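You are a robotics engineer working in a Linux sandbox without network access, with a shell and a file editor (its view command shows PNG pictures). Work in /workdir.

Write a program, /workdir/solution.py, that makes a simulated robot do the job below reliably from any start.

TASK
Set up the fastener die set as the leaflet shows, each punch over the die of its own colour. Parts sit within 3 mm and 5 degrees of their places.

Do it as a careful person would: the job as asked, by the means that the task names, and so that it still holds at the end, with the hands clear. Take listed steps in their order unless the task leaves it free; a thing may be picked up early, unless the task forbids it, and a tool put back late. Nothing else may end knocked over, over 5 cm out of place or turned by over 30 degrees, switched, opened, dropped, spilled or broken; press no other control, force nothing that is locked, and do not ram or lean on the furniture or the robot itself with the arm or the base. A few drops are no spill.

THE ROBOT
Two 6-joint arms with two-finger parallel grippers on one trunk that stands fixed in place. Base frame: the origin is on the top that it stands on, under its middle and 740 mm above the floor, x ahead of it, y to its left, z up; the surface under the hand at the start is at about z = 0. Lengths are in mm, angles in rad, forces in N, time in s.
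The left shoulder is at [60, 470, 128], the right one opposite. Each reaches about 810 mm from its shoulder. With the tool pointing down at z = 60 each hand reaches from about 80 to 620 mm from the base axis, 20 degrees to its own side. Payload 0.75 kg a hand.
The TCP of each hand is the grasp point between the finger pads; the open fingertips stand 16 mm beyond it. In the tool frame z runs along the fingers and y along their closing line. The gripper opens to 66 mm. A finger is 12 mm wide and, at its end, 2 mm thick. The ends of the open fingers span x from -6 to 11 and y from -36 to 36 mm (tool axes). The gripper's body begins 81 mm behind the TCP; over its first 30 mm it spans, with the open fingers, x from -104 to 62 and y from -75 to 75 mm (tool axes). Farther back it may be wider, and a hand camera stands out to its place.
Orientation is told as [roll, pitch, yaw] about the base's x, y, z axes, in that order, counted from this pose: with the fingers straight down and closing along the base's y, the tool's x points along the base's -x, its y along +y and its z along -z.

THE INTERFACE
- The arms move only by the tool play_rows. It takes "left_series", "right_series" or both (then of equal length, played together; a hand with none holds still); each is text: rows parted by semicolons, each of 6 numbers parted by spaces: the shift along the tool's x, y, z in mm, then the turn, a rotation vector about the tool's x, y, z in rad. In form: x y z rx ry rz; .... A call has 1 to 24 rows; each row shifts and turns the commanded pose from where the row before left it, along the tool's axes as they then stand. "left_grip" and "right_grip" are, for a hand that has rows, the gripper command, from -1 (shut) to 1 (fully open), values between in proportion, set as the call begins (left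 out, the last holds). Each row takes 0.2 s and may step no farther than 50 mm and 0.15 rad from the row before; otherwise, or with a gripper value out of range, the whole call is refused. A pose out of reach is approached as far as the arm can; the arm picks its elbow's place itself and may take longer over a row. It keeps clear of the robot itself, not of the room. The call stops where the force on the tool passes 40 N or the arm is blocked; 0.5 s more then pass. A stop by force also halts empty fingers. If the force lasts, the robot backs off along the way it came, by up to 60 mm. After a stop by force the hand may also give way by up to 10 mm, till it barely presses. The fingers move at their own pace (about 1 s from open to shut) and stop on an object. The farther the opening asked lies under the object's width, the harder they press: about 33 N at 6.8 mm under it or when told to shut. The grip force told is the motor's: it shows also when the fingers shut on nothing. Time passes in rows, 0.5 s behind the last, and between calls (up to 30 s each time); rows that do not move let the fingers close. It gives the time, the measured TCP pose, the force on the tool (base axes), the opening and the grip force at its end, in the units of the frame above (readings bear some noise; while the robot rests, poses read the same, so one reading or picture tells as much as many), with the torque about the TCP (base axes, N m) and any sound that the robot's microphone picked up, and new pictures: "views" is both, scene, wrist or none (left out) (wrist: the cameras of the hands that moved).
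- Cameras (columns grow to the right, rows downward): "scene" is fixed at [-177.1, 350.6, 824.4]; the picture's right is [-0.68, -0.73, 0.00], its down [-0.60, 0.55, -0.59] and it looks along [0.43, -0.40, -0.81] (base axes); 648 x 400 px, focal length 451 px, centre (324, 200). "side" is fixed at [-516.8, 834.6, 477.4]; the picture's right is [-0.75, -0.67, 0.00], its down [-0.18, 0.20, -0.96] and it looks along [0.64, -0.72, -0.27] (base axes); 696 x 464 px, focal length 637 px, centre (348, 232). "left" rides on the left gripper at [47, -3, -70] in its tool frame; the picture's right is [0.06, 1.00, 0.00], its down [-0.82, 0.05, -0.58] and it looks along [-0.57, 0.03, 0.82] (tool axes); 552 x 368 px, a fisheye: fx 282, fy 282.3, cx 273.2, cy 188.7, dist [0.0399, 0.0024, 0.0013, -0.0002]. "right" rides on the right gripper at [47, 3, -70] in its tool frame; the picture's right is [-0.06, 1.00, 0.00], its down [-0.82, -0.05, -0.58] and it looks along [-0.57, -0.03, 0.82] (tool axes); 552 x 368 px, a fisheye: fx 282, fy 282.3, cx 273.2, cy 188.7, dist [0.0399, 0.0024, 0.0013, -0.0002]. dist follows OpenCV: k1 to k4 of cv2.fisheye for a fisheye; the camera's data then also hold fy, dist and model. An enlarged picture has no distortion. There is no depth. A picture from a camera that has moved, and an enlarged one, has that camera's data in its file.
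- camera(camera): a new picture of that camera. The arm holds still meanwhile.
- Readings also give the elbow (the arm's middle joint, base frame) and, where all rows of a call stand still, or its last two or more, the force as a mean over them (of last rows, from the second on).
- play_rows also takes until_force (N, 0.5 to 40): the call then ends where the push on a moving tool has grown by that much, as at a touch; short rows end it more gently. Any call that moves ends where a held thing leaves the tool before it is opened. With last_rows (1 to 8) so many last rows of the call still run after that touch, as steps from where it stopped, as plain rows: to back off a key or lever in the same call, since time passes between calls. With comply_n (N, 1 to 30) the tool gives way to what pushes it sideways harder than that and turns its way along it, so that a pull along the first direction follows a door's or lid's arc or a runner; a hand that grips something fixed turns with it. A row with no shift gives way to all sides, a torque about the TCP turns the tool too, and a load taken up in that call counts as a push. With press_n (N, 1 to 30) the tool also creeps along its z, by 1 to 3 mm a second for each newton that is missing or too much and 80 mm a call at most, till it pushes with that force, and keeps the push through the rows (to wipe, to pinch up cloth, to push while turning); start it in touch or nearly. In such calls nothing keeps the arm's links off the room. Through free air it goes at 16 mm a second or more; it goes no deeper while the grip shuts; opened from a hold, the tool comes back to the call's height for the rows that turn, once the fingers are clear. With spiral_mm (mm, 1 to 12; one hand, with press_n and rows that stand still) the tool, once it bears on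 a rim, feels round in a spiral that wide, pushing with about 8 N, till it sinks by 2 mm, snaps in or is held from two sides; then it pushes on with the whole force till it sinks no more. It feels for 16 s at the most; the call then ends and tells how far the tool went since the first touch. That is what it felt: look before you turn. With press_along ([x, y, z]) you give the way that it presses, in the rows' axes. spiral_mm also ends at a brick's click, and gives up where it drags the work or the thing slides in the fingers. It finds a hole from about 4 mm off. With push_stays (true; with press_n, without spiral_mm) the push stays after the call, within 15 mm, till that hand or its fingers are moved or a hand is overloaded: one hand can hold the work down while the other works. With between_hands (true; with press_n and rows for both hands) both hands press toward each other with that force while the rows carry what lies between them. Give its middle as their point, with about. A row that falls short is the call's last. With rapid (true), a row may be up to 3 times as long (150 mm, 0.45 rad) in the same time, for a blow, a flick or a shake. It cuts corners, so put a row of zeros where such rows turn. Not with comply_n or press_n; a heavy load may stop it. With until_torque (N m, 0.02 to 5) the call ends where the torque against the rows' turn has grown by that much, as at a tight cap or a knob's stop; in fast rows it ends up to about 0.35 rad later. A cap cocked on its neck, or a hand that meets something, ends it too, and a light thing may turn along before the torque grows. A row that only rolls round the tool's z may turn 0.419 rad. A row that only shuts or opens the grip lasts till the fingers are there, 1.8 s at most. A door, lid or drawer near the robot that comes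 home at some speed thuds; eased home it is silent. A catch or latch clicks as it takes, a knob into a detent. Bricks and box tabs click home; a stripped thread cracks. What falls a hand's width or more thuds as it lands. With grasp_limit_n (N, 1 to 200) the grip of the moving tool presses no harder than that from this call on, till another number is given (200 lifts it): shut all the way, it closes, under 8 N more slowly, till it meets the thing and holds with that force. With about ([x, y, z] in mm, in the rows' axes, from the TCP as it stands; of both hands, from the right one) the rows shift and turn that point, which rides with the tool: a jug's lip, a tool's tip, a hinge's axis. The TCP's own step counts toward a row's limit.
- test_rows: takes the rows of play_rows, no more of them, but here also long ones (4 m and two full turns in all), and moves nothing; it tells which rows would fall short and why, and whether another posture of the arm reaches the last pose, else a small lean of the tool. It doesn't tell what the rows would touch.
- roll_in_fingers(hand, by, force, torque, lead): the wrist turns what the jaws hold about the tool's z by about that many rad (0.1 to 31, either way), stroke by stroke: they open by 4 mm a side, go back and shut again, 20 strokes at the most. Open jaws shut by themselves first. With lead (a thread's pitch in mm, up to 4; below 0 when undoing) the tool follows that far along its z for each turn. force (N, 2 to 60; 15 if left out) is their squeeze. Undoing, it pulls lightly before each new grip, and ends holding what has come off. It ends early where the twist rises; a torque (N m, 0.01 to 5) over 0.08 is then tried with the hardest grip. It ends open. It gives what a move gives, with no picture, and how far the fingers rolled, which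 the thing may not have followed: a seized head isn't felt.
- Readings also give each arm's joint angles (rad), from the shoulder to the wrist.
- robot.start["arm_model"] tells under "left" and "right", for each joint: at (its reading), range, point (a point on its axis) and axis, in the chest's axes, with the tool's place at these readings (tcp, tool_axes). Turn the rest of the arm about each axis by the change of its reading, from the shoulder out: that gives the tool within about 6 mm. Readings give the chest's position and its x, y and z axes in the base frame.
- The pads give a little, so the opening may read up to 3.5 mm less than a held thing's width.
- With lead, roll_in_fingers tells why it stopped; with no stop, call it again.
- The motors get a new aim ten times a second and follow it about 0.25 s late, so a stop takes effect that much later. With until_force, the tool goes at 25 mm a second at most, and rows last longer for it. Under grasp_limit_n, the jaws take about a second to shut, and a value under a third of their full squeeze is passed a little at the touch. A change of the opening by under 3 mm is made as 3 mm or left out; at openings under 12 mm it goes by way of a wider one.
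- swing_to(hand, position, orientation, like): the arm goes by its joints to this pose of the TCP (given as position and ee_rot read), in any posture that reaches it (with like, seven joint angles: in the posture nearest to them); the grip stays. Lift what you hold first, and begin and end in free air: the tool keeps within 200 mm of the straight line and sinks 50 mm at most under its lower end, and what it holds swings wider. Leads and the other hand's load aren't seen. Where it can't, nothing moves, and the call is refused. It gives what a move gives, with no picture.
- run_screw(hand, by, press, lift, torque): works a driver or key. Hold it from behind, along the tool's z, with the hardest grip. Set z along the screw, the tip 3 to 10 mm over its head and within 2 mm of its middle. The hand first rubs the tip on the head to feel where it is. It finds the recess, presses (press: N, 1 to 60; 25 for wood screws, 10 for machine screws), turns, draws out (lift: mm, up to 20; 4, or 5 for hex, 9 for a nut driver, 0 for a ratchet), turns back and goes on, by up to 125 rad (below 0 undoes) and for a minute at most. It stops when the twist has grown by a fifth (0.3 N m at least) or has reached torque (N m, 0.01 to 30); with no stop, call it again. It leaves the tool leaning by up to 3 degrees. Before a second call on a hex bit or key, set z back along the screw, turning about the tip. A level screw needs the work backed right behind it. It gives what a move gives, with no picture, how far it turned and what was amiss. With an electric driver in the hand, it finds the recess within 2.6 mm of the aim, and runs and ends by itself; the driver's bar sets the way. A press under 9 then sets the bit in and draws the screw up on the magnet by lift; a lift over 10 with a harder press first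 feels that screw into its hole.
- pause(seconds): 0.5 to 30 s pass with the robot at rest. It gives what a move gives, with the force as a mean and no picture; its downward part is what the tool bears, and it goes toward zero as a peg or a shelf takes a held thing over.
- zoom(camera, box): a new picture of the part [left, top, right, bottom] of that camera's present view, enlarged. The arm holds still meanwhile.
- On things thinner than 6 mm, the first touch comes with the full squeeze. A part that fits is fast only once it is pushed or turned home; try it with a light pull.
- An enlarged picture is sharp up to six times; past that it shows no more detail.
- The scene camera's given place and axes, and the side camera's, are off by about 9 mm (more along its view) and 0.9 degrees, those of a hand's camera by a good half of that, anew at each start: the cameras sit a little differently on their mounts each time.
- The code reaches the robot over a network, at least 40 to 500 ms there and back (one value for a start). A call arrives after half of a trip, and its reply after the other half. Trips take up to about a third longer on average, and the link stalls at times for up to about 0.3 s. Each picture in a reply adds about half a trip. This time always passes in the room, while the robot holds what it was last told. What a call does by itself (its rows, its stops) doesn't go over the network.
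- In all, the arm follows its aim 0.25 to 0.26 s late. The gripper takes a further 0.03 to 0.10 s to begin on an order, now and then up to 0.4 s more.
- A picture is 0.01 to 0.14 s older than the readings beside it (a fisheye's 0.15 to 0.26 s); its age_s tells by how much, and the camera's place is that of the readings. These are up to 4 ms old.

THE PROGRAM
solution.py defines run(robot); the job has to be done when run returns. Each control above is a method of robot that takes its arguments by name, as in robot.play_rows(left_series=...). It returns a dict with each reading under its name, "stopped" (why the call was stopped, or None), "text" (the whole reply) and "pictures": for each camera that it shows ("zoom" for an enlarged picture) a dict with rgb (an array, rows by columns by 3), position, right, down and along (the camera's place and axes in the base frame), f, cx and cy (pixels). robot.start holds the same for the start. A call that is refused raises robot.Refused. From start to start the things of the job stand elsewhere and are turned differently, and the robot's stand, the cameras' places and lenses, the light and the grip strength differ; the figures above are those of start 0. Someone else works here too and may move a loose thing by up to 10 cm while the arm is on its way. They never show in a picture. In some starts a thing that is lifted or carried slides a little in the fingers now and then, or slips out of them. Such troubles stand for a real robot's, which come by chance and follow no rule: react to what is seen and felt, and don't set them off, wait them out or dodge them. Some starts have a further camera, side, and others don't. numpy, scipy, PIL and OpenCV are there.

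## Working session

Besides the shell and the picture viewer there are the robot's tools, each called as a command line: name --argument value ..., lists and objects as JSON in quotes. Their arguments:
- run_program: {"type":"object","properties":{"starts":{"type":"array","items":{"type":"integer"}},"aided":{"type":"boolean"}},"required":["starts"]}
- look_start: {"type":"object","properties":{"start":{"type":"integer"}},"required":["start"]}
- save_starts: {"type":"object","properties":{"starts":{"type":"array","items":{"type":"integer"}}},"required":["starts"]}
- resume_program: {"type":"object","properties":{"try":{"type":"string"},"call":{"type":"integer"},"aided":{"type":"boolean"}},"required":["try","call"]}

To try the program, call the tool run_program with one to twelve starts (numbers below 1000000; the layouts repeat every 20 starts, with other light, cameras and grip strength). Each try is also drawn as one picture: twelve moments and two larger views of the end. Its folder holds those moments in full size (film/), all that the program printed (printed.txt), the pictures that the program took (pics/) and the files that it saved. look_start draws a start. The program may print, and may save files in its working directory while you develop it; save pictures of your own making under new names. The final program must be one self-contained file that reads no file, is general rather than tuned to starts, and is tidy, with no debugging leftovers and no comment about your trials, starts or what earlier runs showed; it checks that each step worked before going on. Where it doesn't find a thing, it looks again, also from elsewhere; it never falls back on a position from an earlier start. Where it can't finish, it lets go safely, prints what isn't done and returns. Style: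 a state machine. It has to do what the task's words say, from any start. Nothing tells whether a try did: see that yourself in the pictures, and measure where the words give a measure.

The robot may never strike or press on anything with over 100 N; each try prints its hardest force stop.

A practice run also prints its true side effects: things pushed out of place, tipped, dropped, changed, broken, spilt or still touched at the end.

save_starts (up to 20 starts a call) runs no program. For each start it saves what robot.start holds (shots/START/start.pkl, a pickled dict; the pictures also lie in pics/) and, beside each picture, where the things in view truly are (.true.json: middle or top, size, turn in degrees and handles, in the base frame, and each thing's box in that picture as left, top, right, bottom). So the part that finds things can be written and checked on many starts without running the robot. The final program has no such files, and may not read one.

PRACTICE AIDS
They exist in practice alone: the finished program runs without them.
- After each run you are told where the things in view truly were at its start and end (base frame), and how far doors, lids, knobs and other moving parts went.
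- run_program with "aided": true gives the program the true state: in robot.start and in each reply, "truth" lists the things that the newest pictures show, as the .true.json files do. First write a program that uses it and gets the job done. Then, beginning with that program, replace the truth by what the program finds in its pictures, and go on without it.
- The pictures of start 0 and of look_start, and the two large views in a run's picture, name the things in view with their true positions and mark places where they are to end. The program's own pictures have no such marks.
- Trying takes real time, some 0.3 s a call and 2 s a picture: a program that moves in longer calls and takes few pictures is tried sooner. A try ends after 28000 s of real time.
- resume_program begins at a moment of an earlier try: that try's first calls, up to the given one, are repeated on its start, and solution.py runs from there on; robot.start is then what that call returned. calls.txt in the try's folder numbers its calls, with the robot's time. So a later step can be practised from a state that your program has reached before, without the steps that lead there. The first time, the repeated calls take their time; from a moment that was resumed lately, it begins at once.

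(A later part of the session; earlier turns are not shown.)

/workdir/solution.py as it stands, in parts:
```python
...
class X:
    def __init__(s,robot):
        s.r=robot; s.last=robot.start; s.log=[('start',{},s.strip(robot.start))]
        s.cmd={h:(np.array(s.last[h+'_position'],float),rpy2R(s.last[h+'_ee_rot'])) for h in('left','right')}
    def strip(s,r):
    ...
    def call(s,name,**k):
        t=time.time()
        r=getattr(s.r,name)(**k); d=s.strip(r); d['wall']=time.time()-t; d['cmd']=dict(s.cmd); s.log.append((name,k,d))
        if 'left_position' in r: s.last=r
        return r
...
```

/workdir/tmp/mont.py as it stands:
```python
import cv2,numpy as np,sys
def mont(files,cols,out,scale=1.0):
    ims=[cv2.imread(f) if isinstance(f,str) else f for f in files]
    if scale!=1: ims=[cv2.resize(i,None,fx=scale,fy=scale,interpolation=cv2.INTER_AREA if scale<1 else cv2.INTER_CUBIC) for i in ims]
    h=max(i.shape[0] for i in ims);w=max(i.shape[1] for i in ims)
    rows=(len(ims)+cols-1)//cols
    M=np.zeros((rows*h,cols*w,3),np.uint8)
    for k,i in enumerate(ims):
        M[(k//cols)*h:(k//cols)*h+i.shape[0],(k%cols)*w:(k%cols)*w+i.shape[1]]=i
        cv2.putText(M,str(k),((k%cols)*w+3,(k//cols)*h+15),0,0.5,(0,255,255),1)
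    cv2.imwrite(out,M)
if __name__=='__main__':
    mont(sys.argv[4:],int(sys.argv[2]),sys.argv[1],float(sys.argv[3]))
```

run_program --starts '[0,20,40]' --aided true

```text
start 0: the program ran to its end; ended at 518 s after 512 calls; force stops 0; side effects: none; picture: runs/004_start0/film.png
truly, at the start (base frame, mm): snap die middle [342.0, 115.0, 12.0], turned -156.0 degrees; snap punch middle [165.0, -182.0, 19.0], turned -144.0 degrees; eyelet die middle [223.0, 204.0, 12.0], turned -29.0 degrees; eyelet punch middle [180.0, -82.0, 19.0], turned 115.0 degrees; rivet die middle [135.0, 195.0, 12.0], turned 144.0 degrees; rivet punch middle [302.0, -43.0, 19.0], turned -101.0 degrees; die spring middle [429.0, -23.0, 20.0], turned -78.0 degrees; die spring middle [375.0, 33.0, 20.0], turned -158.0 degrees; punch plate middle [290.0, -374.0, 7.0], turned 4.0 degrees; punch holder middle [350.0, -240.0, 17.0], turned -90.0 degrees; plate rest middle [250.0, -270.0, 6.0], turned -90.0 degrees; leaflet middle [579.0, -61.0, 133.0], turned -86.0 degrees
truly, at the end (base frame, mm): snap die middle [342.0, 115.0, 12.0], turned -156.0 degrees; snap punch middle [165.0, -182.0, 19.0], turned -144.0 degrees; eyelet die middle [223.0, 204.0, 12.0], turned -29.0 degrees; eyelet punch middle [180.0, -82.0, 19.0], turned 115.0 degrees; rivet die middle [135.0, 195.0, 12.0], turned 144.0 degrees; rivet punch middle [302.0, -43.0, 19.0], turned -101.0 degrees; die spring middle [429.0, -23.0, 20.0], turned -78.0 degrees; die spring middle [375.0, 33.0, 20.0], turned -158.0 degrees; punch plate middle [290.0, -374.0, 7.0], turned 4.0 degrees; plate rest middle [250.0, -270.0, 6.0], turned -90.0 degrees; punch holder middle [350.0, -240.0, 17.0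], turned -90.0 degrees; leaflet middle [579.0, -61.0, 133.0], turned -86.0 degrees
t 330.3 p [181.5  28.  198.8] err [ 2.7  2.6 -1. ] rerr [ 0.66 -0.31 -0.1 ] F [-1.3, 11.2, -3.3] open 66.0 0.0 None
306  t 333.3 p [213.6  68.4 165.3] err [ 1.5 -2.3 -2.9] rerr [ 0.7  -0.14  0.22] F [3.6, -9.6, 1.6] open 66.0 0.1 None
309  t 336.3 p [263.3   1.1 164.8] err [ 1.3  1.2 -0.8] rerr [ 0.72 -0.2   0.18] F [-5.9, 11.5, -3.6] open 66.0 0.2 None
312  t 341.6 p [198.5  -3.7 251.1] err [ 4.4 -1.4 -5.8] rerr [ 1.09 -0.49  0.76] F [2.5, -10.8, 4.2] open 66.0 0.0 None
315  t 345.0 p [341.4  38.4 192.9] err [1.1 0.7 0.1] rerr [0.51 0.02 0.33] F [-3.5, 3.5, -1.5] open 66.0 0.1 None
318  t 348.4 p [191.3  18.4 242.1] err [  0.7  -1.5 -12.2] rerr [ 1.89  0.04 -0.38] F [-0.3, -0.3, -5.2] open 66.0 0.1 None
321  t 352.6 p [333.9 309.1 239.9] err [ 1.2 -1.6  1.4] rerr [-0.16  0.13  0.  ] F [6.1, -3.7, 2.4] open 66.0 0.0 None
324  t 356.4 p [281.6  61.2 160.1] err [ 0.9  2.1 -1.7] rerr [ 0.63  0.02 -0.16] F [-4.5, 10.1, -3.5] open 66.0 0.0 None
327  t 361.5 p [225.1  76.3 251.2] err [ 1.9  0.8 -7. ] rerr [1.58 0.03 0.45] F [-1.5, 3.4, -5.6] open 66.0 0.0 None
330  t 366.7 p [184.5  33.7 241.7] err [ 1.3  1.7 -1.3] rerr [ 0.48 -0.32 -0.19] F [-1.4, 13.4, -6.3] open 66.0 0.1 None
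333  t 370.1 p [267.8 175.7 218.4] err [ 0.4 -0.2 -1.8] rerr [ 0.56  0.18 -0.14] F [-1.3, -2.4, -1.0] open 66.0 0.1 None
336  t 373.3 p [312.5 115.3 163.1] err [ 0.8  3.6 -1.1] rerr [0.48 0.33 0.76] F [-5.7, 7.6, -2.6] open 66.0 0.0 None
339  t 377.2 p [176.9 107.7 228.5] err [ 3.7  0.6 -0.5] rerr [ 0.33 -0.5   0.32] F [3.0, -7.4, 2.8] open 66.0 0.0 None
342  t 380.8 p [240.7  14.2 246.9] err [-1.7  0.2  0.6] rerr [ 0.38 -0.32 -0.41] F [-5.4, 13.6, -7.9] open 66.0 0.1 None
345  t 384.8 p [288.4 110.1 254.6] err [ 0.9 -3.6 -3.2] rerr [ 0.66  0.31 -0.12] F [5.2, -9.0, 4.3] open 66.0 0.2 None
348  t 388.0 p [290.7  38.9 165.7] err [ 3.6 -0.4  5.2] rerr [-0.25 -0.38  0.1 ] F [0.0, 0.4, 1.7] open 66.0 0.2 None
351  t 391.1 p [325.1  36.3 181.1] err [-2.4  1.  -0.4] rerr [0.6  0.11 0.09] F [-9.4, 13.6, -5.2] open 66.0 0.0 None
354  t 394.3 p [317.6  93.7 210.4] err [ 1.4 -1.9 -4.1] rerr [0.67 0.26 0.2 ] F [7.6, -11.2, 3.3] open 66.0 0.1 None
357  t 398.5 p [216.4  92.7 238.6] err [ 4.4  1.9 -6.9] rerr [1.57 0.14 0.72] F [0.4, -0.1, -3.7] open 66.0 0.1 None
360  t 403.5 p [258.2  99.5 217.4] err [ 0.   3.5 -0.2] rerr [ 0.16 -0.1   0.01] F [-3.4, 8.0, -4.2] open 66.0 0.1 None
363  t 408.2 p [202.1   9.9 219.6] err [ 1.2  2.1 -0.5] rerr [ 0.57 -0.31  0.5 ] F [-4.6, 13.0, -5.8] open 66.0 0.1 None

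start 20: the program ran to its end; ended at 555 s after 512 calls; force stops 0; side effects: none; picture: runs/004_start20/film.png
truly, at the start (base frame, mm): snap die middle [342.0, 115.0, 12.0], turned -156.0 degrees; snap punch middle [165.0, -182.0, 19.0], turned -144.0 degrees; eyelet die middle [223.0, 204.0, 12.0], turned -29.0 degrees; eyelet punch middle [180.0, -82.0, 19.0], turned 115.0 degrees; rivet die middle [135.0, 195.0, 12.0], turned 144.0 degrees; rivet punch middle [302.0, -43.0, 19.0], turned -101.0 degrees; die spring middle [429.0, -23.0, 20.0], turned -78.0 degrees; die spring middle [375.0, 33.0, 20.0], turned -158.0 degrees; punch plate middle [290.0, -374.0, 7.0], turned 4.0 degrees; punch holder middle [350.0, -240.0, 17.0], turned -90.0 degrees; leaflet middle [579.0, -61.0, 133.0], turned -86.0 degrees; plate rest middle [250.0, -270.0, 6.0], turned -90.0 degrees
truly, at the end (base frame, mm): snap die middle [342.0, 115.0, 12.0], turned -156.0 degrees; snap punch middle [165.0, -182.0, 19.0], turned -144.0 degrees; eyelet die middle [223.0, 204.0, 12.0], turned -29.0 degrees; eyelet punch middle [180.0, -82.0, 19.0], turned 115.0 degrees; rivet die middle [135.0, 195.0, 12.0], turned 144.0 degrees; rivet punch middle [302.0, -43.0, 19.0], turned -101.0 degrees; die spring middle [429.0, -23.0, 20.0], turned -78.0 degrees; die spring middle [375.0, 33.0, 20.0], turned -158.0 degrees; punch plate middle [290.0, -374.0, 7.0], turned 4.0 degrees; plate rest middle [250.0, -270.0, 6.0], turned -90.0 degrees; punch holder middle [350.0, -240.0, 17.0], turned -90.0 degrees; leaflet middle [579.0, -61.0, 133.0], turned -86.0 degrees
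303  t 352.7 p [181.6  28.5 198.4] err [ 2.8  3.1 -1.4] rerr [ 0.72 -0.31 -0.08] F [-0.9, 10.6, -4.0] open 66.0 0.1 None
306  t 355.9 p [213.6  69.5 163.8] err [ 1.5 -1.2 -4.4] rerr [ 0.85 -0.05  0.4 ] F [3.1, -10.5, 2.3] open 66.0 0.1 None
309  t 359.1 p [261.    2.2 164.1] err [-1.   2.3 -1.5] rerr [ 0.74 -0.43  0.19] F [-5.5, 12.7, -3.8] open 66.0 0.2 None
312  t 364.6 p [197.7  -3.5 250.1] err [ 3.6 -1.2 -6.8] rerr [ 0.95 -0.15  0.8 ] F [2.6, -11.4, 4.6] open 66.0 0.0 None
315  t 368.2 p [340.8  38.8 190.8] err [ 0.5  1.1 -2. ] rerr [ 0.42 -0.07  0.51] F [-9.5, 12.9, -5.1] open 66.0 0.1 None
318  t 371.8 p [192.3  19.4 242.2] err [  1.7  -0.5 -12.1] rerr [ 1.87  0.1  -0.1 ] F [-0.4, 1.8, -5.3] open 66.0 0.0 None
321  t 376.2 p [332.1 311.2 237.7] err [-0.6  0.5 -0.8] rerr [-0.29  0.43 -0.  ] F [7.2, -3.3, 3.2] open 66.0 0.0 None
324  t 380.2 p [281.2  62.  159.5] err [ 0.5  2.9 -2.3] rerr [0.64 0.08 0.01] F [-4.2, 10.3, -3.5] open 66.0 0.1 None
327  t 385.6 p [227.2  76.4 248.7] err [ 4.   0.9 -9.5] rerr [1.86 0.4  0.79] F [0.3, 1.1, -5.0] open 66.0 0.1 None
330  t 391.0 p [185.2  34.3 240.9] err [ 2.   2.3 -2.1] rerr [ 0.8   0.14 -0.19] F [-0.9, 14.4, -6.3] open 66.0 0.0 None
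333  t 394.6 p [267.3 172.2 217.4] err [-0.1 -3.7 -2.8] rerr [ 0.75 -0.03  0.37] F [5.3, -7.5, 3.7] open 66.0 0.0 None
336  t 398.0 p [311.5 116.  164. ] err [-0.2  4.3 -0.2] rerr [0.48 0.33 0.76] F [-5.8, 7.8, -3.2] open 66.0 0.0 None
339  t 402.2 p [176.4 107.5 226.9] err [ 3.2  0.4 -2.1] rerr [ 0.62 -0.29  0.12] F [3.0, -5.8, 2.9] open 66.0 0.1 None
342  t 406.0 p [240.7  14.7 245.5] err [-1.7  0.7 -0.8] rerr [ 0.68 -0.27 -0.47] F [-6.5, 13.3, -7.1] open 66.0 0.1 None
345  t 410.2 p [288.2 110.1 254.1] err [ 0.7 -3.6 -3.7] rerr [0.77 0.26 0.22] F [3.2, -5.8, 1.2] open 66.0 0.1 None
348  t 413.6 p [290.1  38.7 164.2] err [ 3.  -0.6  3.7] rerr [ 0.08 -0.02 -0.28] F [1.0, -0.1, 3.5] open 66.0 0.0 None
351  t 417.0 p [325.6  35.4 181.5] err [-1.9  0.1  0. ] rerr [0.44 0.08 0.15] F [-7.7, 12.6, -5.4] open 66.0 0.1 None
354  t 420.4 p [315.2  93.7 208.9] err [-1.  -1.9 -5.6] rerr [0.77 0.32 0.2 ] F [4.7, -7.7, 1.5] open 66.0 0.1 None
357  t 424.8 p [214.9  93.9 241. ] err [ 2.9  3.1 -4.5] rerr [1.53 0.3  0.69] F [-2.1, 4.6, -3.9] open 66.0 0.2 None
360  t 429.9 p [259.7  99.6 217.2] err [ 1.5  3.6 -0.4] rerr [ 0.51  0.16 -0.12] F [-5.0, 9.6, -3.6] open 66.0 0.1 None
363  t 434.9 p [203.2  10.7 220.2] err [2.3 2.9 0.1] rerr [ 0.54 -0.15  0.79] F [-4.1, 13.8, -5.9] open 66.0 0.0 None

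start 40: the program ran to its end; ended at 648 s after 512 calls; force stops 0; side effects: none; picture: runs/004_start40/film.png
truly, at the start (base frame, mm): snap die middle [342.0, 115.0, 12.0], turned -156.0 degrees; snap punch middle [165.0, -182.0, 19.0], turned -144.0 degrees; eyelet die middle [223.0, 204.0, 12.0], turned -29.0 degrees; eyelet punch middle [180.0, -82.0, 19.0], turned 115.0 degrees; rivet die middle [135.0, 195.0, 12.0], turned 144.0 degrees; rivet punch middle [302.0, -43.0, 19.0], turned -101.0 degrees; die spring middle [429.0, -23.0, 20.0], turned -78.0 degrees; die spring middle [375.0, 33.0, 20.0], turned -158.0 degrees; punch plate middle [290.0, -374.0, 7.0], turned 4.0 degrees; punch holder middle [350.0, -240.0, 17.0], turned -90.0 degrees; plate rest middle [250.0, -270.0, 6.0], turned -90.0 degrees; leaflet middle [579.0, -61.0, 133.0], turned -86.0 degrees
truly, at the end (base frame, mm): snap die middle [342.0, 115.0, 12.0], turned -156.0 degrees; snap punch middle [165.0, -182.0, 19.0], turned -144.0 degrees; eyelet die middle [223.0, 204.0, 12.0], turned -29.0 degrees; eyelet punch middle [180.0, -82.0, 19.0], turned 115.0 degrees; rivet die middle [135.0, 195.0, 12.0], turned 144.0 degrees; rivet punch middle [302.0, -43.0, 19.0], turned -101.0 degrees; die spring middle [429.0, -23.0, 20.0], turned -78.0 degrees; die spring middle [375.0, 33.0, 20.0], turned -158.0 degrees; punch plate middle [290.0, -374.0, 7.0], turned 4.0 degrees; plate rest middle [250.0, -270.0, 6.0], turned -90.0 degrees; punch holder middle [350.0, -240.0, 17.0], turned -90.0 degrees; leaflet middle [579.0, -61.0, 133.0], turned -86.0 degrees

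303  t 408.2 p [180.6  29.2 198.5] err [ 1.8  3.8 -1.3] rerr [ 0.76 -0.6  -0.17] F [-0.4, 11.2, -4.0] open 66.1 0.1 None
306  t 411.9 p [212.9  69.1 165.2] err [ 0.8 -1.6 -3. ] rerr [ 0.62 -0.33  0.22] F [3.2, -9.7, 1.3] open 66.1 0.1 None
309  t 415.6 p [258.5   2.6 164.7] err [-3.5  2.7 -0.9] rerr [ 0.62 -0.39  0.19] F [-5.6, 12.2, -3.9] open 66.1 0.1 None
312  t 421.7 p [195.8  -3.7 250.3] err [ 1.7 -1.4 -6.6] rerr [ 1.17 -0.22  0.69] F [2.0, -9.1, 3.4] open 66.1 0.0 None
315  t 425.9 p [338.9  40.2 194.1] err [-1.4  2.5  1.3] rerr [ 0.36 -0.24  0.23] F [-7.4, 10.9, -4.3] open 66.1 0.0 None
318  t 430.0 p [192.6  18.7 242.4] err [  2.   -1.2 -11.9] rerr [ 1.94  0.05 -0.21] F [0.2, 0.1, -3.6] open 66.1 0.1 None
321  t 434.9 p [334.1 310.2 238.4] err [ 1.4 -0.5 -0.1] rerr [-0.45  0.11  0.22] F [7.1, -2.7, 2.9] open 66.1 0.1 None
324  t 439.5 p [282.4  61.7 161.7] err [ 1.7  2.6 -0.1] rerr [ 0.46  0.06 -0.11] F [-5.0, 10.9, -3.8] open 66.1 0.0 None
327  t 445.4 p [225.7  76.7 247.9] err [  2.5   1.2 -10.3] rerr [1.64 0.26 0.68] F [1.3, -0.6, -3.2] open 66.1 0.0 None
330  t 451.3 p [184.6  34.7 242.1] err [ 1.4  2.7 -0.9] rerr [ 0.68 -0.47  0.1 ] F [-1.4, 13.3, -5.6] open 66.1 0.0 None
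333  t 455.5 p [267.9 174.4 217.9] err [ 0.5 -1.5 -2.3] rerr [ 0.35 -0.06  0.11] F [4.1, -8.0, 3.2] open 66.1 0.1 None
336  t 459.4 p [311.3 116.1 163.4] err [-0.4  4.4 -0.8] rerr [0.48 0.33 0.76] F [-5.1, 7.5, -3.1] open 66.1 0.1 None
339  t 464.2 p [175.3 107.3 229.5] err [2.1 0.2 0.5] rerr [ 0.37 -0.25  0.1 ] F [2.6, -4.9, 2.2] open 66.1 0.0 None
342  t 468.6 p [239.7  15.4 247.4] err [-2.7  1.4  1.1] rerr [ 0.47 -0.47 -0.64] F [-5.2, 13.2, -7.4] open 66.1 0.1 None
345  t 473.3 p [288.1 111.4 254.3] err [ 0.6 -2.3 -3.5] rerr [ 0.51  0.38 -0.  ] F [6.2, -10.4, 3.0] open 66.1 0.1 None
348  t 477.3 p [290.1  41.  166.2] err [3.  1.7 5.7] rerr [-0.27 -0.49 -0.24] F [0.3, 0.7, 2.2] open 66.1 0.1 None
351  t 481.2 p [325.5  35.2 181. ] err [-2.  -0.1 -0.5] rerr [0.44 0.08 0.09] F [-9.5, 13.1, -5.3] open 66.1 0.0 None
354  t 485.1 p [317.2  92.2 208.6] err [ 1.  -3.4 -5.9] rerr [0.73 0.03 0.2 ] F [7.5, -11.3, 3.6] open 66.1 0.0 None
357  t 490.0 p [215.1  92.3 239.3] err [ 3.1  1.5 -6.2] rerr [1.08 0.12 0.73] F [0.9, -0.4, -2.7] open 66.1 0.0 None
360  t 495.7 p [258.9  99.9 217.6] err [0.7 3.9 0. ] rerr [ 0.42  0.01 -0.12] F [-3.9, 9.1, -5.0] open 66.1 0.0 None
363  t 501.3 p [202.2  10.2 220.4] err [1.3 2.4 0.3] rerr [ 0.61 -0.47  0.56] F [-3.7, 13.5, -6.6] open 66.1 0.2 None
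```

```bash
cd /workdir; head -2 runs/004_start0/printed.txt; df -h . | tail -1; du -sh runs; ls -l --time-style=full-iso runs/004*/log.pkl; python3 tmp/mont.py tmp/m0.png 6 0.55 $(for s in 0 20 40; do ls runs/004_start$s/pics/*zoom.png | sed -n '3p;4p;5p;6p;45p;90p'; done)
```

```text
[200, -100, 340, 40] -100 is not a number from 0 to 368
[200, 0, 340, 2] {'f': 943.2, 'cx': 288.8, 'cy': 1003.5}
/dev/vda        252G  1.7G   80G   3% /
236M	runs
-rw-r--r-- 1 agent agent 1697282 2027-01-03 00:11:17.999809208 +0000 runs/004_start0/log.pkl
-rw-r--r-- 1 agent agent 1696495 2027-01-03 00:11:35.599810049 +0000 runs/004_start20/log.pkl
-rw-r--r-- 1 agent agent 1696642 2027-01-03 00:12:07.995811598 +0000 runs/004_start40/log.pkl
```

View /workdir/tmp/m0.png

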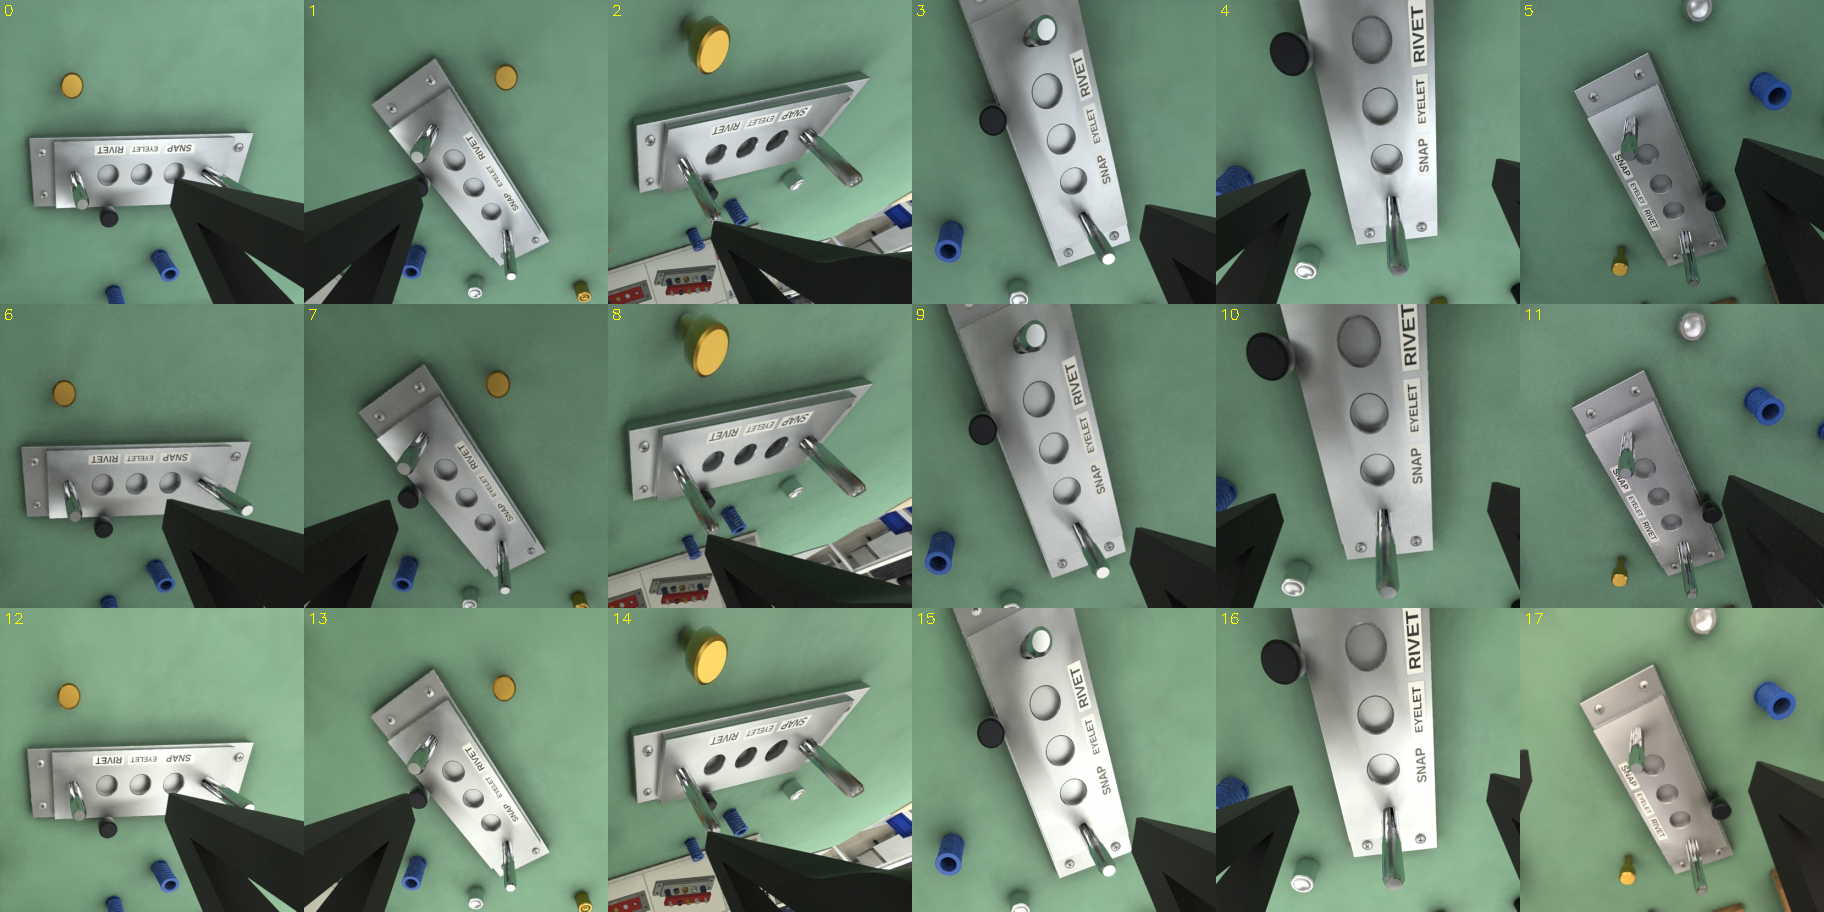

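```bash
cd /workdir; mkdir -p src
cat > src/10_geom.py <<'E'
import itertools

import cv2
import numpy as np
from scipy.spatial.transform import Rotation

# ---------------------------------------------------------------- geometry

EX, EY, EZ = np.eye(3)
DEG = np.pi / 180


def unit(v):
    v = np.asarray(v, float)
    return v / np.maximum(np.linalg.norm(v, axis=-1, keepdims=True), 1e-12)


def norm(v):
    return np.linalg.norm(v, axis=-1)


def rot(vector):
    return Rotation.from_rotvec(vector).as_matrix()


def rotvec(matrix):
    return Rotation.from_matrix(matrix).as_rotvec()


def angle(a, b):
    return float(np.arccos(np.clip(unit(a) @ unit(b), -1, 1)))


def heading(yaw):
    return np.array([np.cos(yaw), np.sin(yaw), 0.0])


def turn_onto(a, b):
    """The shortest rotation that takes direction a to direction b."""
    axis = np.cross(a, b)
    if norm(axis) < 1e-9:
        axis = np.cross(a, EX if abs(unit(a)[0]) < 0.9 else EY)
    return rot(unit(axis) * angle(a, b))


def pose(position=(0, 0, 0), rotation=np.eye(3)):
    T = np.eye(4)
    T[:3, :3], T[:3, 3] = rotation, position
    return T


def inv(T):
    return pose(-T[:3, :3].T @ T[:3, 3], T[:3, :3].T)


def apply(T, points):
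    return np.asarray(points, float) @ T[:3, :3].T + T[:3, 3]


def nudged(T, change):
    """T shifted by change[:3] and turned about its own origin by change[3:], in its parent's axes."""
    return pose(T[:3, 3] + change[:3], rot(change[3:]) @ T[:3, :3])


def shifted(T, shift):
    return pose(T[:3, 3] + shift, T[:3, :3])


def change_to(A, B):
    """The change with nudged(A, change) == B."""
    return np.r_[B[:3, 3] - A[:3, 3], rotvec(B[:3, :3] @ A[:3, :3].T)]


def box_corners(low, high):
    return np.array(list(itertools.product(*zip(low, high))), float)


E
cat > src/20_view.py <<'E'
# ---------------------------------------------------------------- pictures and edge fitting

EDGE_HALF = 0.015      # contrast per pixel at which an edge counts half
EDGE_BINS = 8


def camera_pose(picture):
    u, _, v = np.linalg.svd(np.array([picture[k] for k in ("right", "down", "along")], float).T)
    return pose(picture["position"], u @ v)


def sample(image, uv):
    uv = np.asarray(uv, np.float32)
    flat = uv.reshape(-1, 2)
    padded = np.zeros((max(1, -(-len(flat) // 1024)) * 1024, 2), np.float32)
    padded[:len(flat)] = np.clip(flat, -1e4, 1e4)
    out = cv2.remap(image, padded.reshape(-1, 1024, 2), None, cv2.INTER_LINEAR, borderMode=cv2.BORDER_REPLICATE)
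    return out.reshape((-1,) + image.shape[2:])[:len(flat)].reshape(uv.shape[:-1] + image.shape[2:])


class View:
    """A picture without distortion, and the pose T of its camera."""

    def __init__(self, picture, T=None):
        self.rgb = np.ascontiguousarray(picture["rgb"], np.uint8)
        self.T = camera_pose(picture) if T is None else T
        self.f = float(picture["f"])
        self.centre = np.array([picture["cx"], picture["cy"]], float) - 0.5
        self.size = np.array(self.rgb.shape[1::-1])
        self.hidden = np.zeros(self.rgb.shape[:2], np.uint8)
        r, g, b = cv2.split(np.log(cv2.GaussianBlur(self.rgb.astype(np.float32), (0, 0), 0.8) + 25))
        self.tones = cv2.merge([(r + g + b) / 3, g - (r + b) / 2, (r - b) / 2])     # light, green, warm
        self._edge_maps = {}

    def project(self, points):
        q = apply(inv(self.T), points)
        return q[..., :2] / np.maximum(q[..., 2:], 1.0) * self.f + self.centre

    def rays(self, uv):
        n = (np.asarray(uv, float) - self.centre) / self.f
        return unit(np.concatenate([n, np.ones(n.shape[:-1] + (1,))], -1)) @ self.T[:3, :3].T

    def at_height(self, uv, z):
        d = self.rays(uv)
        return self.T[:3, 3] + d * (z - self.T[2, 3]) / np.minimum(d[..., 2:], -1e-3)

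    def pixels_per_mm(self, point):
        return self.f / max(apply(inv(self.T), point)[2], 1.0)

    def shows(self, uv):
        inside = np.all((uv > 2) & (uv < self.size - 3), axis=-1)
        return inside & (sample(self.hidden, uv) == 0)

    def hull_mask(self, points, grow=0):
        """The pixels covered by the convex hull of points."""
        mask = np.zeros_like(self.hidden)
        points = np.asarray(points, float)
        points = points[apply(inv(self.T), points)[:, 2] > 5]
        if len(points) >= 3:
            hull = cv2.convexHull(np.clip(self.project(points), -3e4, 3e4).round().astype(np.int32))
            cv2.fillConvexPoly(mask, hull, 255)
            if grow >= 1:
                cv2.polylines(mask, [hull], True, 255, int(2 * grow))
        return mask

    def hide(self, points, grow=0):
        self.hidden = self.hidden | self.hull_mask(points, grow)

    def edge_maps(self, cell):
        """Coarse maps of edge strength, one for each direction of the edge's normal."""
        if cell not in self._edge_maps:
            small = cv2.GaussianBlur(self.tones, (0, 0), 0.3 * cell)
            gx, gy = (cv2.Sobel(small, cv2.CV_32F, *d) / 8 for d in ((1, 0), (0, 1)))
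            xx, yy, xy = (gx * gx).sum(2), (gy * gy).sum(2), (gx * gy).sum(2)
            power = np.hypot(xx - yy, 2 * xy)
            strength, twice = power / (power + EDGE_HALF ** 2), np.arctan2(2 * xy, xx - yy)
            maps = []
            for k in range(EDGE_BINS):
                layer = strength * np.cos(twice - np.float32(2 * np.pi * k / EDGE_BINS)).clip(-0.3, 1)
                layer[self.hidden > 0] = 0.1
                maps.append(cv2.GaussianBlur(layer, (0, 0), 0.45 * cell)[::cell, ::cell])
            self._edge_maps[cell] = np.array(maps)
        return self._edge_maps[cell]

    def edges_across(self, uv, normals, reach):
        """The strongest edges on the lines through uv along normals: their offsets and strengths."""
        steps = np.arange(-reach - 2, reach + 3)
        along = normals[:, ::-1] * [1, -1]
        lines = uv[:, None] + steps[None, :, None] * normals[:, None]
        tones = sum(sample(self.tones, lines + k * along[:, None]) for k in (-1.5, 0, 1.5)) / 3
        slope = norm(tones[:, 2:] - tones[:, :-2]) / 2
        before, here, after = slope[:, :-2], slope[:, 1:-1], slope[:, 2:]
        peak = (here > before) & (here >= after) & self.shows(lines[:, 2:-2])
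        offset = steps[2:-2] + np.clip(0.5 * (after - before) / np.maximum(2 * here - before - after, 1e-9), -1, 1)
        strength = np.where(peak, here ** 2 / (here ** 2 + EDGE_HALF ** 2), 0)
        best = np.argsort(-strength, axis=1)[:, :5]
        return np.take_along_axis(offset, best, 1), np.take_along_axis(strength, best, 1)


def line_edge(a, b, spacing):
    """Samples along a straight edge: rows of point and direction."""
    a, b = np.array(a, float), np.array(b, float)
    count = max(2, int(norm(b - a) / spacing))
    t = (np.arange(count)[:, None] + 0.5) / count
    return np.hstack([a + t * (b - a), np.tile(unit(b - a), (count, 1))])


def ring_edge(centre, radius, count):
    t = (np.arange(count) + 0.5) * 2 * np.pi / count
    c, s, zero = np.cos(t), np.sin(t), np.zeros(count)
    return np.hstack([np.array(centre) + radius * np.c_[c, s, zero], np.c_[-s, c, zero]])


def rectangle_edge(centre, half_x, half_y, spacing):
    corners = np.array(centre) + np.array([[-1, -1, 0], [1, -1, 0], [1, 1, 0], [-1, 1, 0]]) * [half_x, half_y, 0]
    return np.vstack([line_edge(corners[i - 1], corners[i], spacing) for i in range(4)])


def flank_edges(eye, x, radius, low, high, spacing):
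    """The two outlines of an upright cylinder at (x, 0), seen from eye."""
    away = np.hypot(eye[0] - x, eye[1])
    if away < radius * 1.05:
        return np.zeros((0, 6))
    toward, half = np.arctan2(eye[1], eye[0] - x), np.arccos(radius / away)
    feet = [x * EX + radius * heading(toward + side * half) for side in (-1, 1)]
    return np.vstack([line_edge(foot + low * EZ, foot + high * EZ, spacing) for foot in feet])


def behind_cylinder(points, eye, x, radius, low, high):
    """Which points an upright cylinder at (x, 0) hides from eye."""
    d = eye - points
    p = points[:, :2] - [x, 0]
    rise = np.where(np.abs(d[:, 2]) < 1e-6, 1e-6, d[:, 2])
    t = np.sort([(low - points[:, 2]) / rise, (high - points[:, 2]) / rise], axis=0).clip(0, 1)
    nearest = np.clip(-(p * d[:, :2]).sum(1) / np.maximum((d[:, :2] ** 2).sum(1), 1e-9), t[0], t[1])
    return (t[1] - t[0] > 1e-4) & (norm(p + nearest[:, None] * d[:, :2]) < radius)


class Fit:
    """A model's pose T found in a view. support is the share of its edges that the picture bears out,
    seen the share that lay in sight, and weight the inverse covariance of a change of T."""

    def __init__(self, T, support=0.0, seen=0.0, weight=np.zeros((6, 6))):
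        self.T, self.support, self.seen, self.weight = T, support, seen, weight

    @property
    def score(self):
        return self.support * self.seen + 0.3 * (1 - self.seen)


def project_edges(view, model, T):
    """A model's edge samples in the picture: points, pixels and normals."""
    edges = model(apply(inv(T), view.T[:3, 3]))
    points = apply(T, edges[:, :3])
    uv = view.project(points)
    tangent = unit(view.project(apply(T, edges[:, :3] + 0.05 * edges[:, 3:])) - uv)
    return points, uv, tangent[:, ::-1] * [1, -1]


def refine(view, model, T, spread, blur=4.0, anchor=None):
    """Pull a model onto the picture's edges. The columns of spread are the changes of the pose that are
    to be expected about anchor; blur is how many pixels off T may be."""
    anchor = T if anchor is None else anchor
    spread = np.diag(spread) if np.ndim(spread) == 1 else spread
    x = np.linalg.lstsq(spread, change_to(anchor, T), rcond=None)[0]
    fit = Fit(T)
    for widths in ((blur, blur, 0.7 * blur, 0.5 * blur), (0.5 * blur, 0.35 * blur, 1.2), (1.2, 0.9, 0.9)):
        T = nudged(anchor, spread @ x)
        points, uv, normals = project_edges(view, model, T)
        shown = view.shows(uv)
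        if shown.sum() < 8:
            return Fit(T)
        points, uv, normals = points[shown], uv[shown], normals[shown]
        q = apply(inv(view.T), points)
        pull = np.c_[normals, -(normals * q[:, :2]).sum(1) / q[:, 2]] * (view.f / q[:, 2:]) @ view.T[:3, :3].T
        full = np.hstack([pull, np.cross(points - T[:3, 3], pull)])
        J = full @ spread
        offset, strength = view.edges_across(uv, normals, int(2.5 * widths[0]) + 2)
        step = np.zeros(len(x))
        for width in np.maximum(widths, 0.9):
            near = strength * np.exp(-0.5 * ((offset - (J @ step)[:, None]) / width) ** 2)
            total = near.sum(1)
            aim = (near * offset).sum(1) / (total + 1e-9)
            w = total / (total + 0.15) / (1.5 * width) ** 2
            step = np.linalg.solve(J.T @ (J * w[:, None]) + np.eye(len(x)), J.T @ (w * aim) - x)
        x = x + step
        fit = Fit(nudged(anchor, spread @ x), float(near.max(1).mean()), float(shown.mean()),
                  full.T @ (full * w[:, None]))
    return fit


def slide(view, model, T, reach, cell):
    """The best shifts, of up to reach pixels, of a model's edges over the picture: (score, shift) each."""
    _, uv, normals = project_edges(view, model, T)
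    maps = view.edge_maps(cell)
    n = int(reach / cell) + 1
    padded = np.pad(maps, ((0, 0), (2 * n + 1,) * 2, (2 * n + 1,) * 2), constant_values=0.1)
    at = np.clip(np.round(uv / cell), -n - 1, np.array(maps.shape[:0:-1]) + n).astype(int) + n + 1
    bins = np.round(np.arctan2(normals[:, 1], normals[:, 0]) * EDGE_BINS / np.pi).astype(int) % EDGE_BINS
    total = np.zeros((2 * n + 1,) * 2, np.float32)
    for k, (u, v) in zip(bins, at):
        total += padded[k, v:v + 2 * n + 1, u:u + 2 * n + 1]
    rows, columns = np.nonzero(total >= cv2.dilate(total, np.ones((5, 5), np.uint8)))
    best = np.argsort(-total[rows, columns])[:3]
    return [(total[rows[i], columns[i]] / len(uv), (np.array([columns[i], rows[i]]) - n) * cell) for i in best]


E
cat > src/30_models.py <<'E'
# ---------------------------------------------------------------- the die set

# The die base's frame: x from the SNAP socket to the RIVET socket, y away from the labels, z up from the table.
SOCKET_X = {"snap": -34.0, "eyelet": 0.0, "rivet": 34.0}
POST_X = (-68.0, 68.0)
SOCKET_FLOOR, BASE_TOP, POST_TOP, POST_RADIUS = 12.0, 22.0, 95.0, 6.0


def base_groups(eye):
    g = {"low": rectangle_edge((0, 0, 12), 111.5, 35.5, 6), "up": rectangle_edge((0, 0, BASE_TOP), 87.7, 33.7, 6)}
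    low = g["low"]
    g["low"] = low[(np.abs(low[:, 0]) > 90) | (low[:, 1] * np.sign(eye[1]) > 0) & (abs(eye[1]) > 34)]
    for k, x in SOCKET_X.items():
        g["s" + k] = ring_edge((x, 0, BASE_TOP), 11.2, 24)
        g["l" + k] = rectangle_edge((x, -25, BASE_TOP), 15.5, 4, 4)
    for x in POST_X:
        g["p%d" % x] = flank_edges(eye, x, POST_RADIUS, BASE_TOP, POST_TOP - 5, 6)
        g["t%d" % x] = ring_edge((x, 0, POST_TOP), 4.3, 14)
    for k in g:
        for x in POST_X:
            g[k] = g[k][~behind_cylinder(g[k][:, :3], eye, x, POST_RADIUS - 0.2, BASE_TOP, POST_TOP - 1)]
    return g


def base_edges(eye):
    return np.vstack(list(base_groups(eye).values()))


E
cat > dev/dl.py <<'E'
import glob,json,pickle,sys,os,time
for _f in sorted(glob.glob('/workdir/src/*.py')): exec(compile(open(_f).read(),_f,'exec'))
sys.path.insert(0,'/workdir/tmp')
from mont import mont
np.set_printoptions(precision=2,suppress=True,linewidth=170)
def loadpic(fn):
    d=json.load(open(fn.replace('.png','.json'))); d['rgb']=cv2.imread(fn)[:,:,::-1]; return d
def zooms(run):
    """(file, last readings, kwargs) for each zoom in an explib log"""
    L=pickle.load(open(run+'/log.pkl','rb')); fs=sorted(glob.glob(run+'/pics/*_zoom.png'),key=lambda f:int(os.path.basename(f).split('_')[0])); out=[]; last=None
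    for n,k,d in L:
        if 'left_position' in d: last=d
        if n=='zoom': out.append((fs[len(out)],last,k))
    return out
def draw(view,model,T,im=None,col=(0,0,255),k=1):
    if im is None: im=cv2.resize(view.rgb[:,:,::-1],None,fx=k,fy=k,interpolation=cv2.INTER_CUBIC)
    for u in project_edges(view,model,T)[1]:
        if abs(u).max()<5000: cv2.circle(im,tuple((((u+.5)*k-.5)*16).round().astype(int).tolist()),16,col,-1,cv2.LINE_AA,4)
    return im
E
cat > tmp/a.py <<'E'
exec(open('dev/dl.py').read())
B=pose((260,-10,0),rot([0,0,-np.pi/2]))
def find(view):
    c=[]
    eye=view.T[:3,3]; mid=B[:3,3]+22*EZ; ray=unit(mid-eye)
    for a in (-5,-2.5,0,2.5,5):
        for d in (-10,0,10):
            T=nudged(B,np.r_[ray*d,ray*a*DEG])
            for s,sh in slide(view,base_edges,T,0.16*view.f,4):
                R=turn_onto(ray,view.rays(view.project(mid)+sh))
                c.append((s,pose(eye+R@(T[:3,3]-eye),R@T[:3,:3])))
    c.sort(key=lambda x:-x[0])
    fits=[refine(view,base_edges,T,[10,10,10,.05,.05,.05],5) for s,T in c[:5]]
    b=max(fits,key=lambda f:f.score)
    return refine(view,base_edges,b.T,[10,10,10,.05,.05,.05],2)
out={}
for s in (0,20,40):
    ims=[];R=[]
    t=time.time()
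    for i,(fn,last,k) in enumerate(zooms(f'runs/004_start{s}')[1:]):
        v=View(loadpic(fn)); f=find(v)
        R.append(dict(fn=fn,last=last,h=k['camera'],T=v.T,fit=f.T,sup=f.support,seen=f.seen,w=f.weight))
        if i in (0,1,2,3,45,90): ims.append(draw(v,base_edges,f.T))
    out[s]=R; print(time.time()-t,np.percentile([r['sup'] for r in R],[0,5,25,50,75,100]))
    if s==0: mont(ims,3,'tmp/m0.png')
pickle.dump(out,open('tmp/fits.pkl','wb'))
E
python3 tmp/a.py
```

```text
24.053024291992188 [0.47 0.56 0.58 0.61 0.67 0.8 ]
24.010441780090332 [0.52 0.54 0.56 0.61 0.68 0.78]
23.30461311340332 [0.4  0.51 0.54 0.57 0.64 0.78]
```

View /workdir/tmp/m0.png

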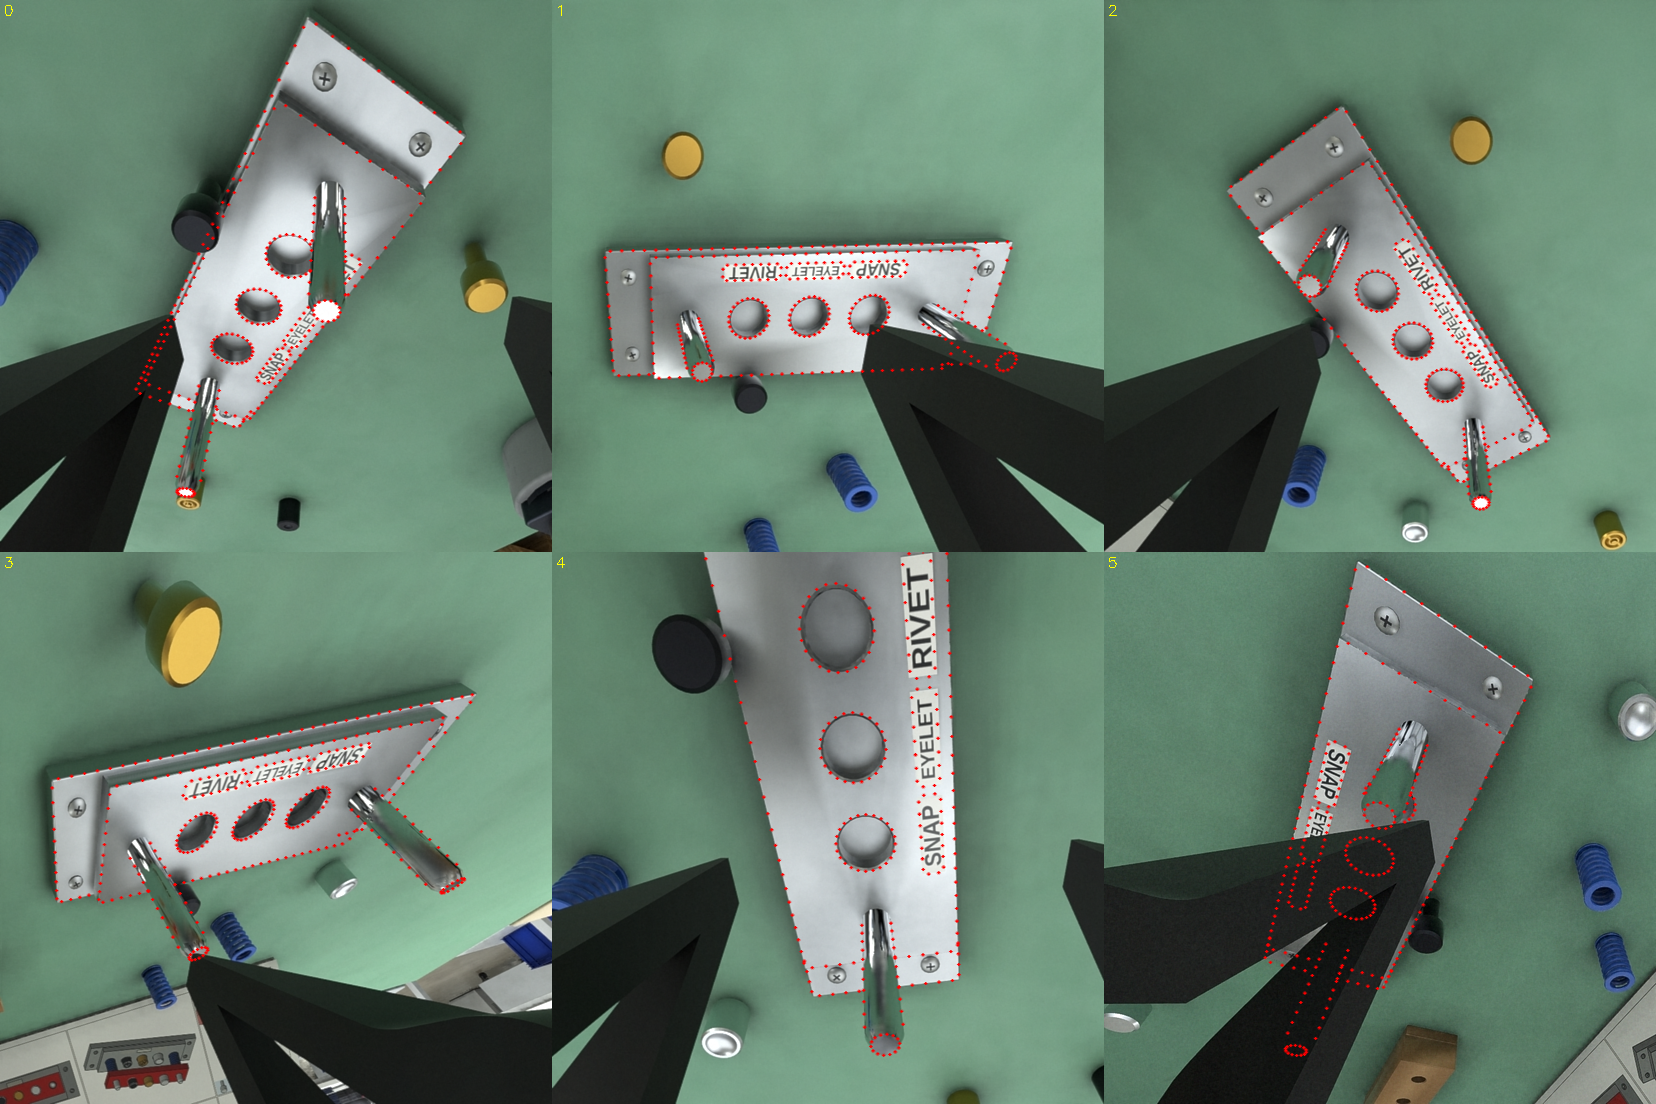

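```bash
cd /workdir; cat >> dev/dl.py <<'E'
def shapefit(make,params,data,iters=6,spread=[10,10,10,.05,.05,.05],widths=(2,1.5,1.2,1,1,1,1,1,1,1,1,1)):
    """make(params)->model(eye)->(edges,visible mask); data: [[view,T]]"""
    names=list(params)
    for it in range(iters):
        H=np.eye(len(names))*0.5; g=np.zeros(len(names)); sup=[]
        m=make(params)
        def vis(eye):
            e,k=m(eye); return e[k]
        for d in data:
            v=d[0]; f=refine(v,vis,d[1],spread,2); d[1]=T=f.T; sup.append(f.support)
            eye=apply(inv(T),v.T[:3,3]); e,k=m(eye)
            P,uv,n=project_edges(v,vis,T)
            Js=np.array([((v.project(apply(T,make({**params,a:params[a]+.01})(eye)[0][k,:3]))-uv)*n).sum(1)/.01 for a in names]).T
            S=np.diag(spread) if np.ndim(spread)==1 else spread
            Jp=np.array([((v.project(apply(nudged(T,c*1e-3),e[k,:3]))-uv)*n).sum(1)/1e-3 for c in S.T]).T
            o,s=v.edges_across(uv,n,6); near=s*np.exp(-.5*(o/widths[it])**2); t=near.sum(1); aim=(near*o).sum(1)/(t+1e-9); w=t/(t+.15)
            A=Jp.T@(Jp*w[:,None])+np.eye(Jp.shape[1]); C=Js.T@(Jp*w[:,None]); Ai=np.linalg.inv(A)
            H+=Js.T@(Js*w[:,None])-C@Ai@C.T; g+=Js.T@(w*aim)-C@Ai@(Jp.T@(w*aim))
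        st=np.linalg.solve(H,g); params={a:float(params[a]+x) for a,x in zip(names,st)}
    print(np.mean(sup).round(3),{a:round(x,2) for a,x in params.items()})
    return params
E
cat > tmp/a.py <<'E'
exec(open('dev/dl.py').read())
out=pickle.load(open('tmp/fits.pkl','rb'))
def rect(c,a,b,na,nb):
    C=np.array(c)+np.array([[-1,-1,0],[1,-1,0],[1,1,0],[-1,1,0]])*[a,b,0]
    return np.vstack([line_edge(C[i-1],C[i],norm(C[i]-C[i-1])/((nb,na)[i%2]+.5)) for i in range(4)])
def make(p):
    def m(eye):
        low=rect((0,0,p['h1']),p['L1'],p['W1'],36,12); E=[low,rect((0,0,22),p['L2'],p['W2'],28,11)]
        for x in(-34,0,34): E+=[ring_edge((x,0,p['hs']),p['rs'],24),rect((x,p['lv'],p['lh']),p['lw'],p['ld'],7,2)]
        for x in(-p['P'],p['P']):
            f=flank_edges(eye,x,p['pr'],22,90,6)
            E+=[f,ring_edge((x,0,p['H']),p['tr'],14)]
        for a in(-1,1):
            for b in(-1,1): E+=[ring_edge((a*p['sx'],b*p['sy'],p['sz']),p['sr'],10)]
        E=np.vstack(E); k=np.ones(len(E),bool)
        k[:len(low)]=(np.abs(low[:, 0]) > 90) | (low[:, 1] * np.sign(eye[1]) > 0) & (abs(eye[1]) > 34)
        for x in POST_X: k&=~behind_cylinder(E[:,:3],eye,x,5.5,22,93)
        return E,k
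    return m
data=[[View(loadpic(r['fn'])),r['fit']] for s in out for r in out[s][:36]+out[s][84:120]][::2]
p=dict(h1=12,L1=111.5,W1=35.5,L2=87.7,W2=33.7,hs=22,rs=11.2,lv=-25,lh=22,lw=15.5,ld=4,P=68,pr=6,H=95,tr=4.3,sx=101,sy=22,sz=12.5,sr=4.4)
p=shapefit(make,p,data); p=shapefit(make,p,data)
E
python3 tmp/a.py
```

```text
0.775 {'h1': 11.51, 'L1': 111.74, 'W1': 35.8, 'L2': 87.79, 'W2': 33.89, 'hs': 21.02, 'rs': 10.76, 'lv': -25.01, 'lh': 22.56, 'lw': 15.05, 'ld': 4.56, 'P': 67.95, 'pr': 5.84, 'H': 95.06, 'tr': 4.23, 'sx': 100.24, 'sy': 21.98, 'sz': 12.62, 'sr': 4.3}
0.775 {'h1': 11.5, 'L1': 111.74, 'W1': 35.8, 'L2': 87.79, 'W2': 33.89, 'hs': 21.01, 'rs': 10.76, 'lv': -25.01, 'lh': 22.56, 'lw': 15.05, 'ld': 4.56, 'P': 67.95, 'pr': 5.84, 'H': 95.05, 'tr': 4.23, 'sx': 99.91, 'sy': 21.96, 'sz': 12.95, 'sr': 4.3}
```

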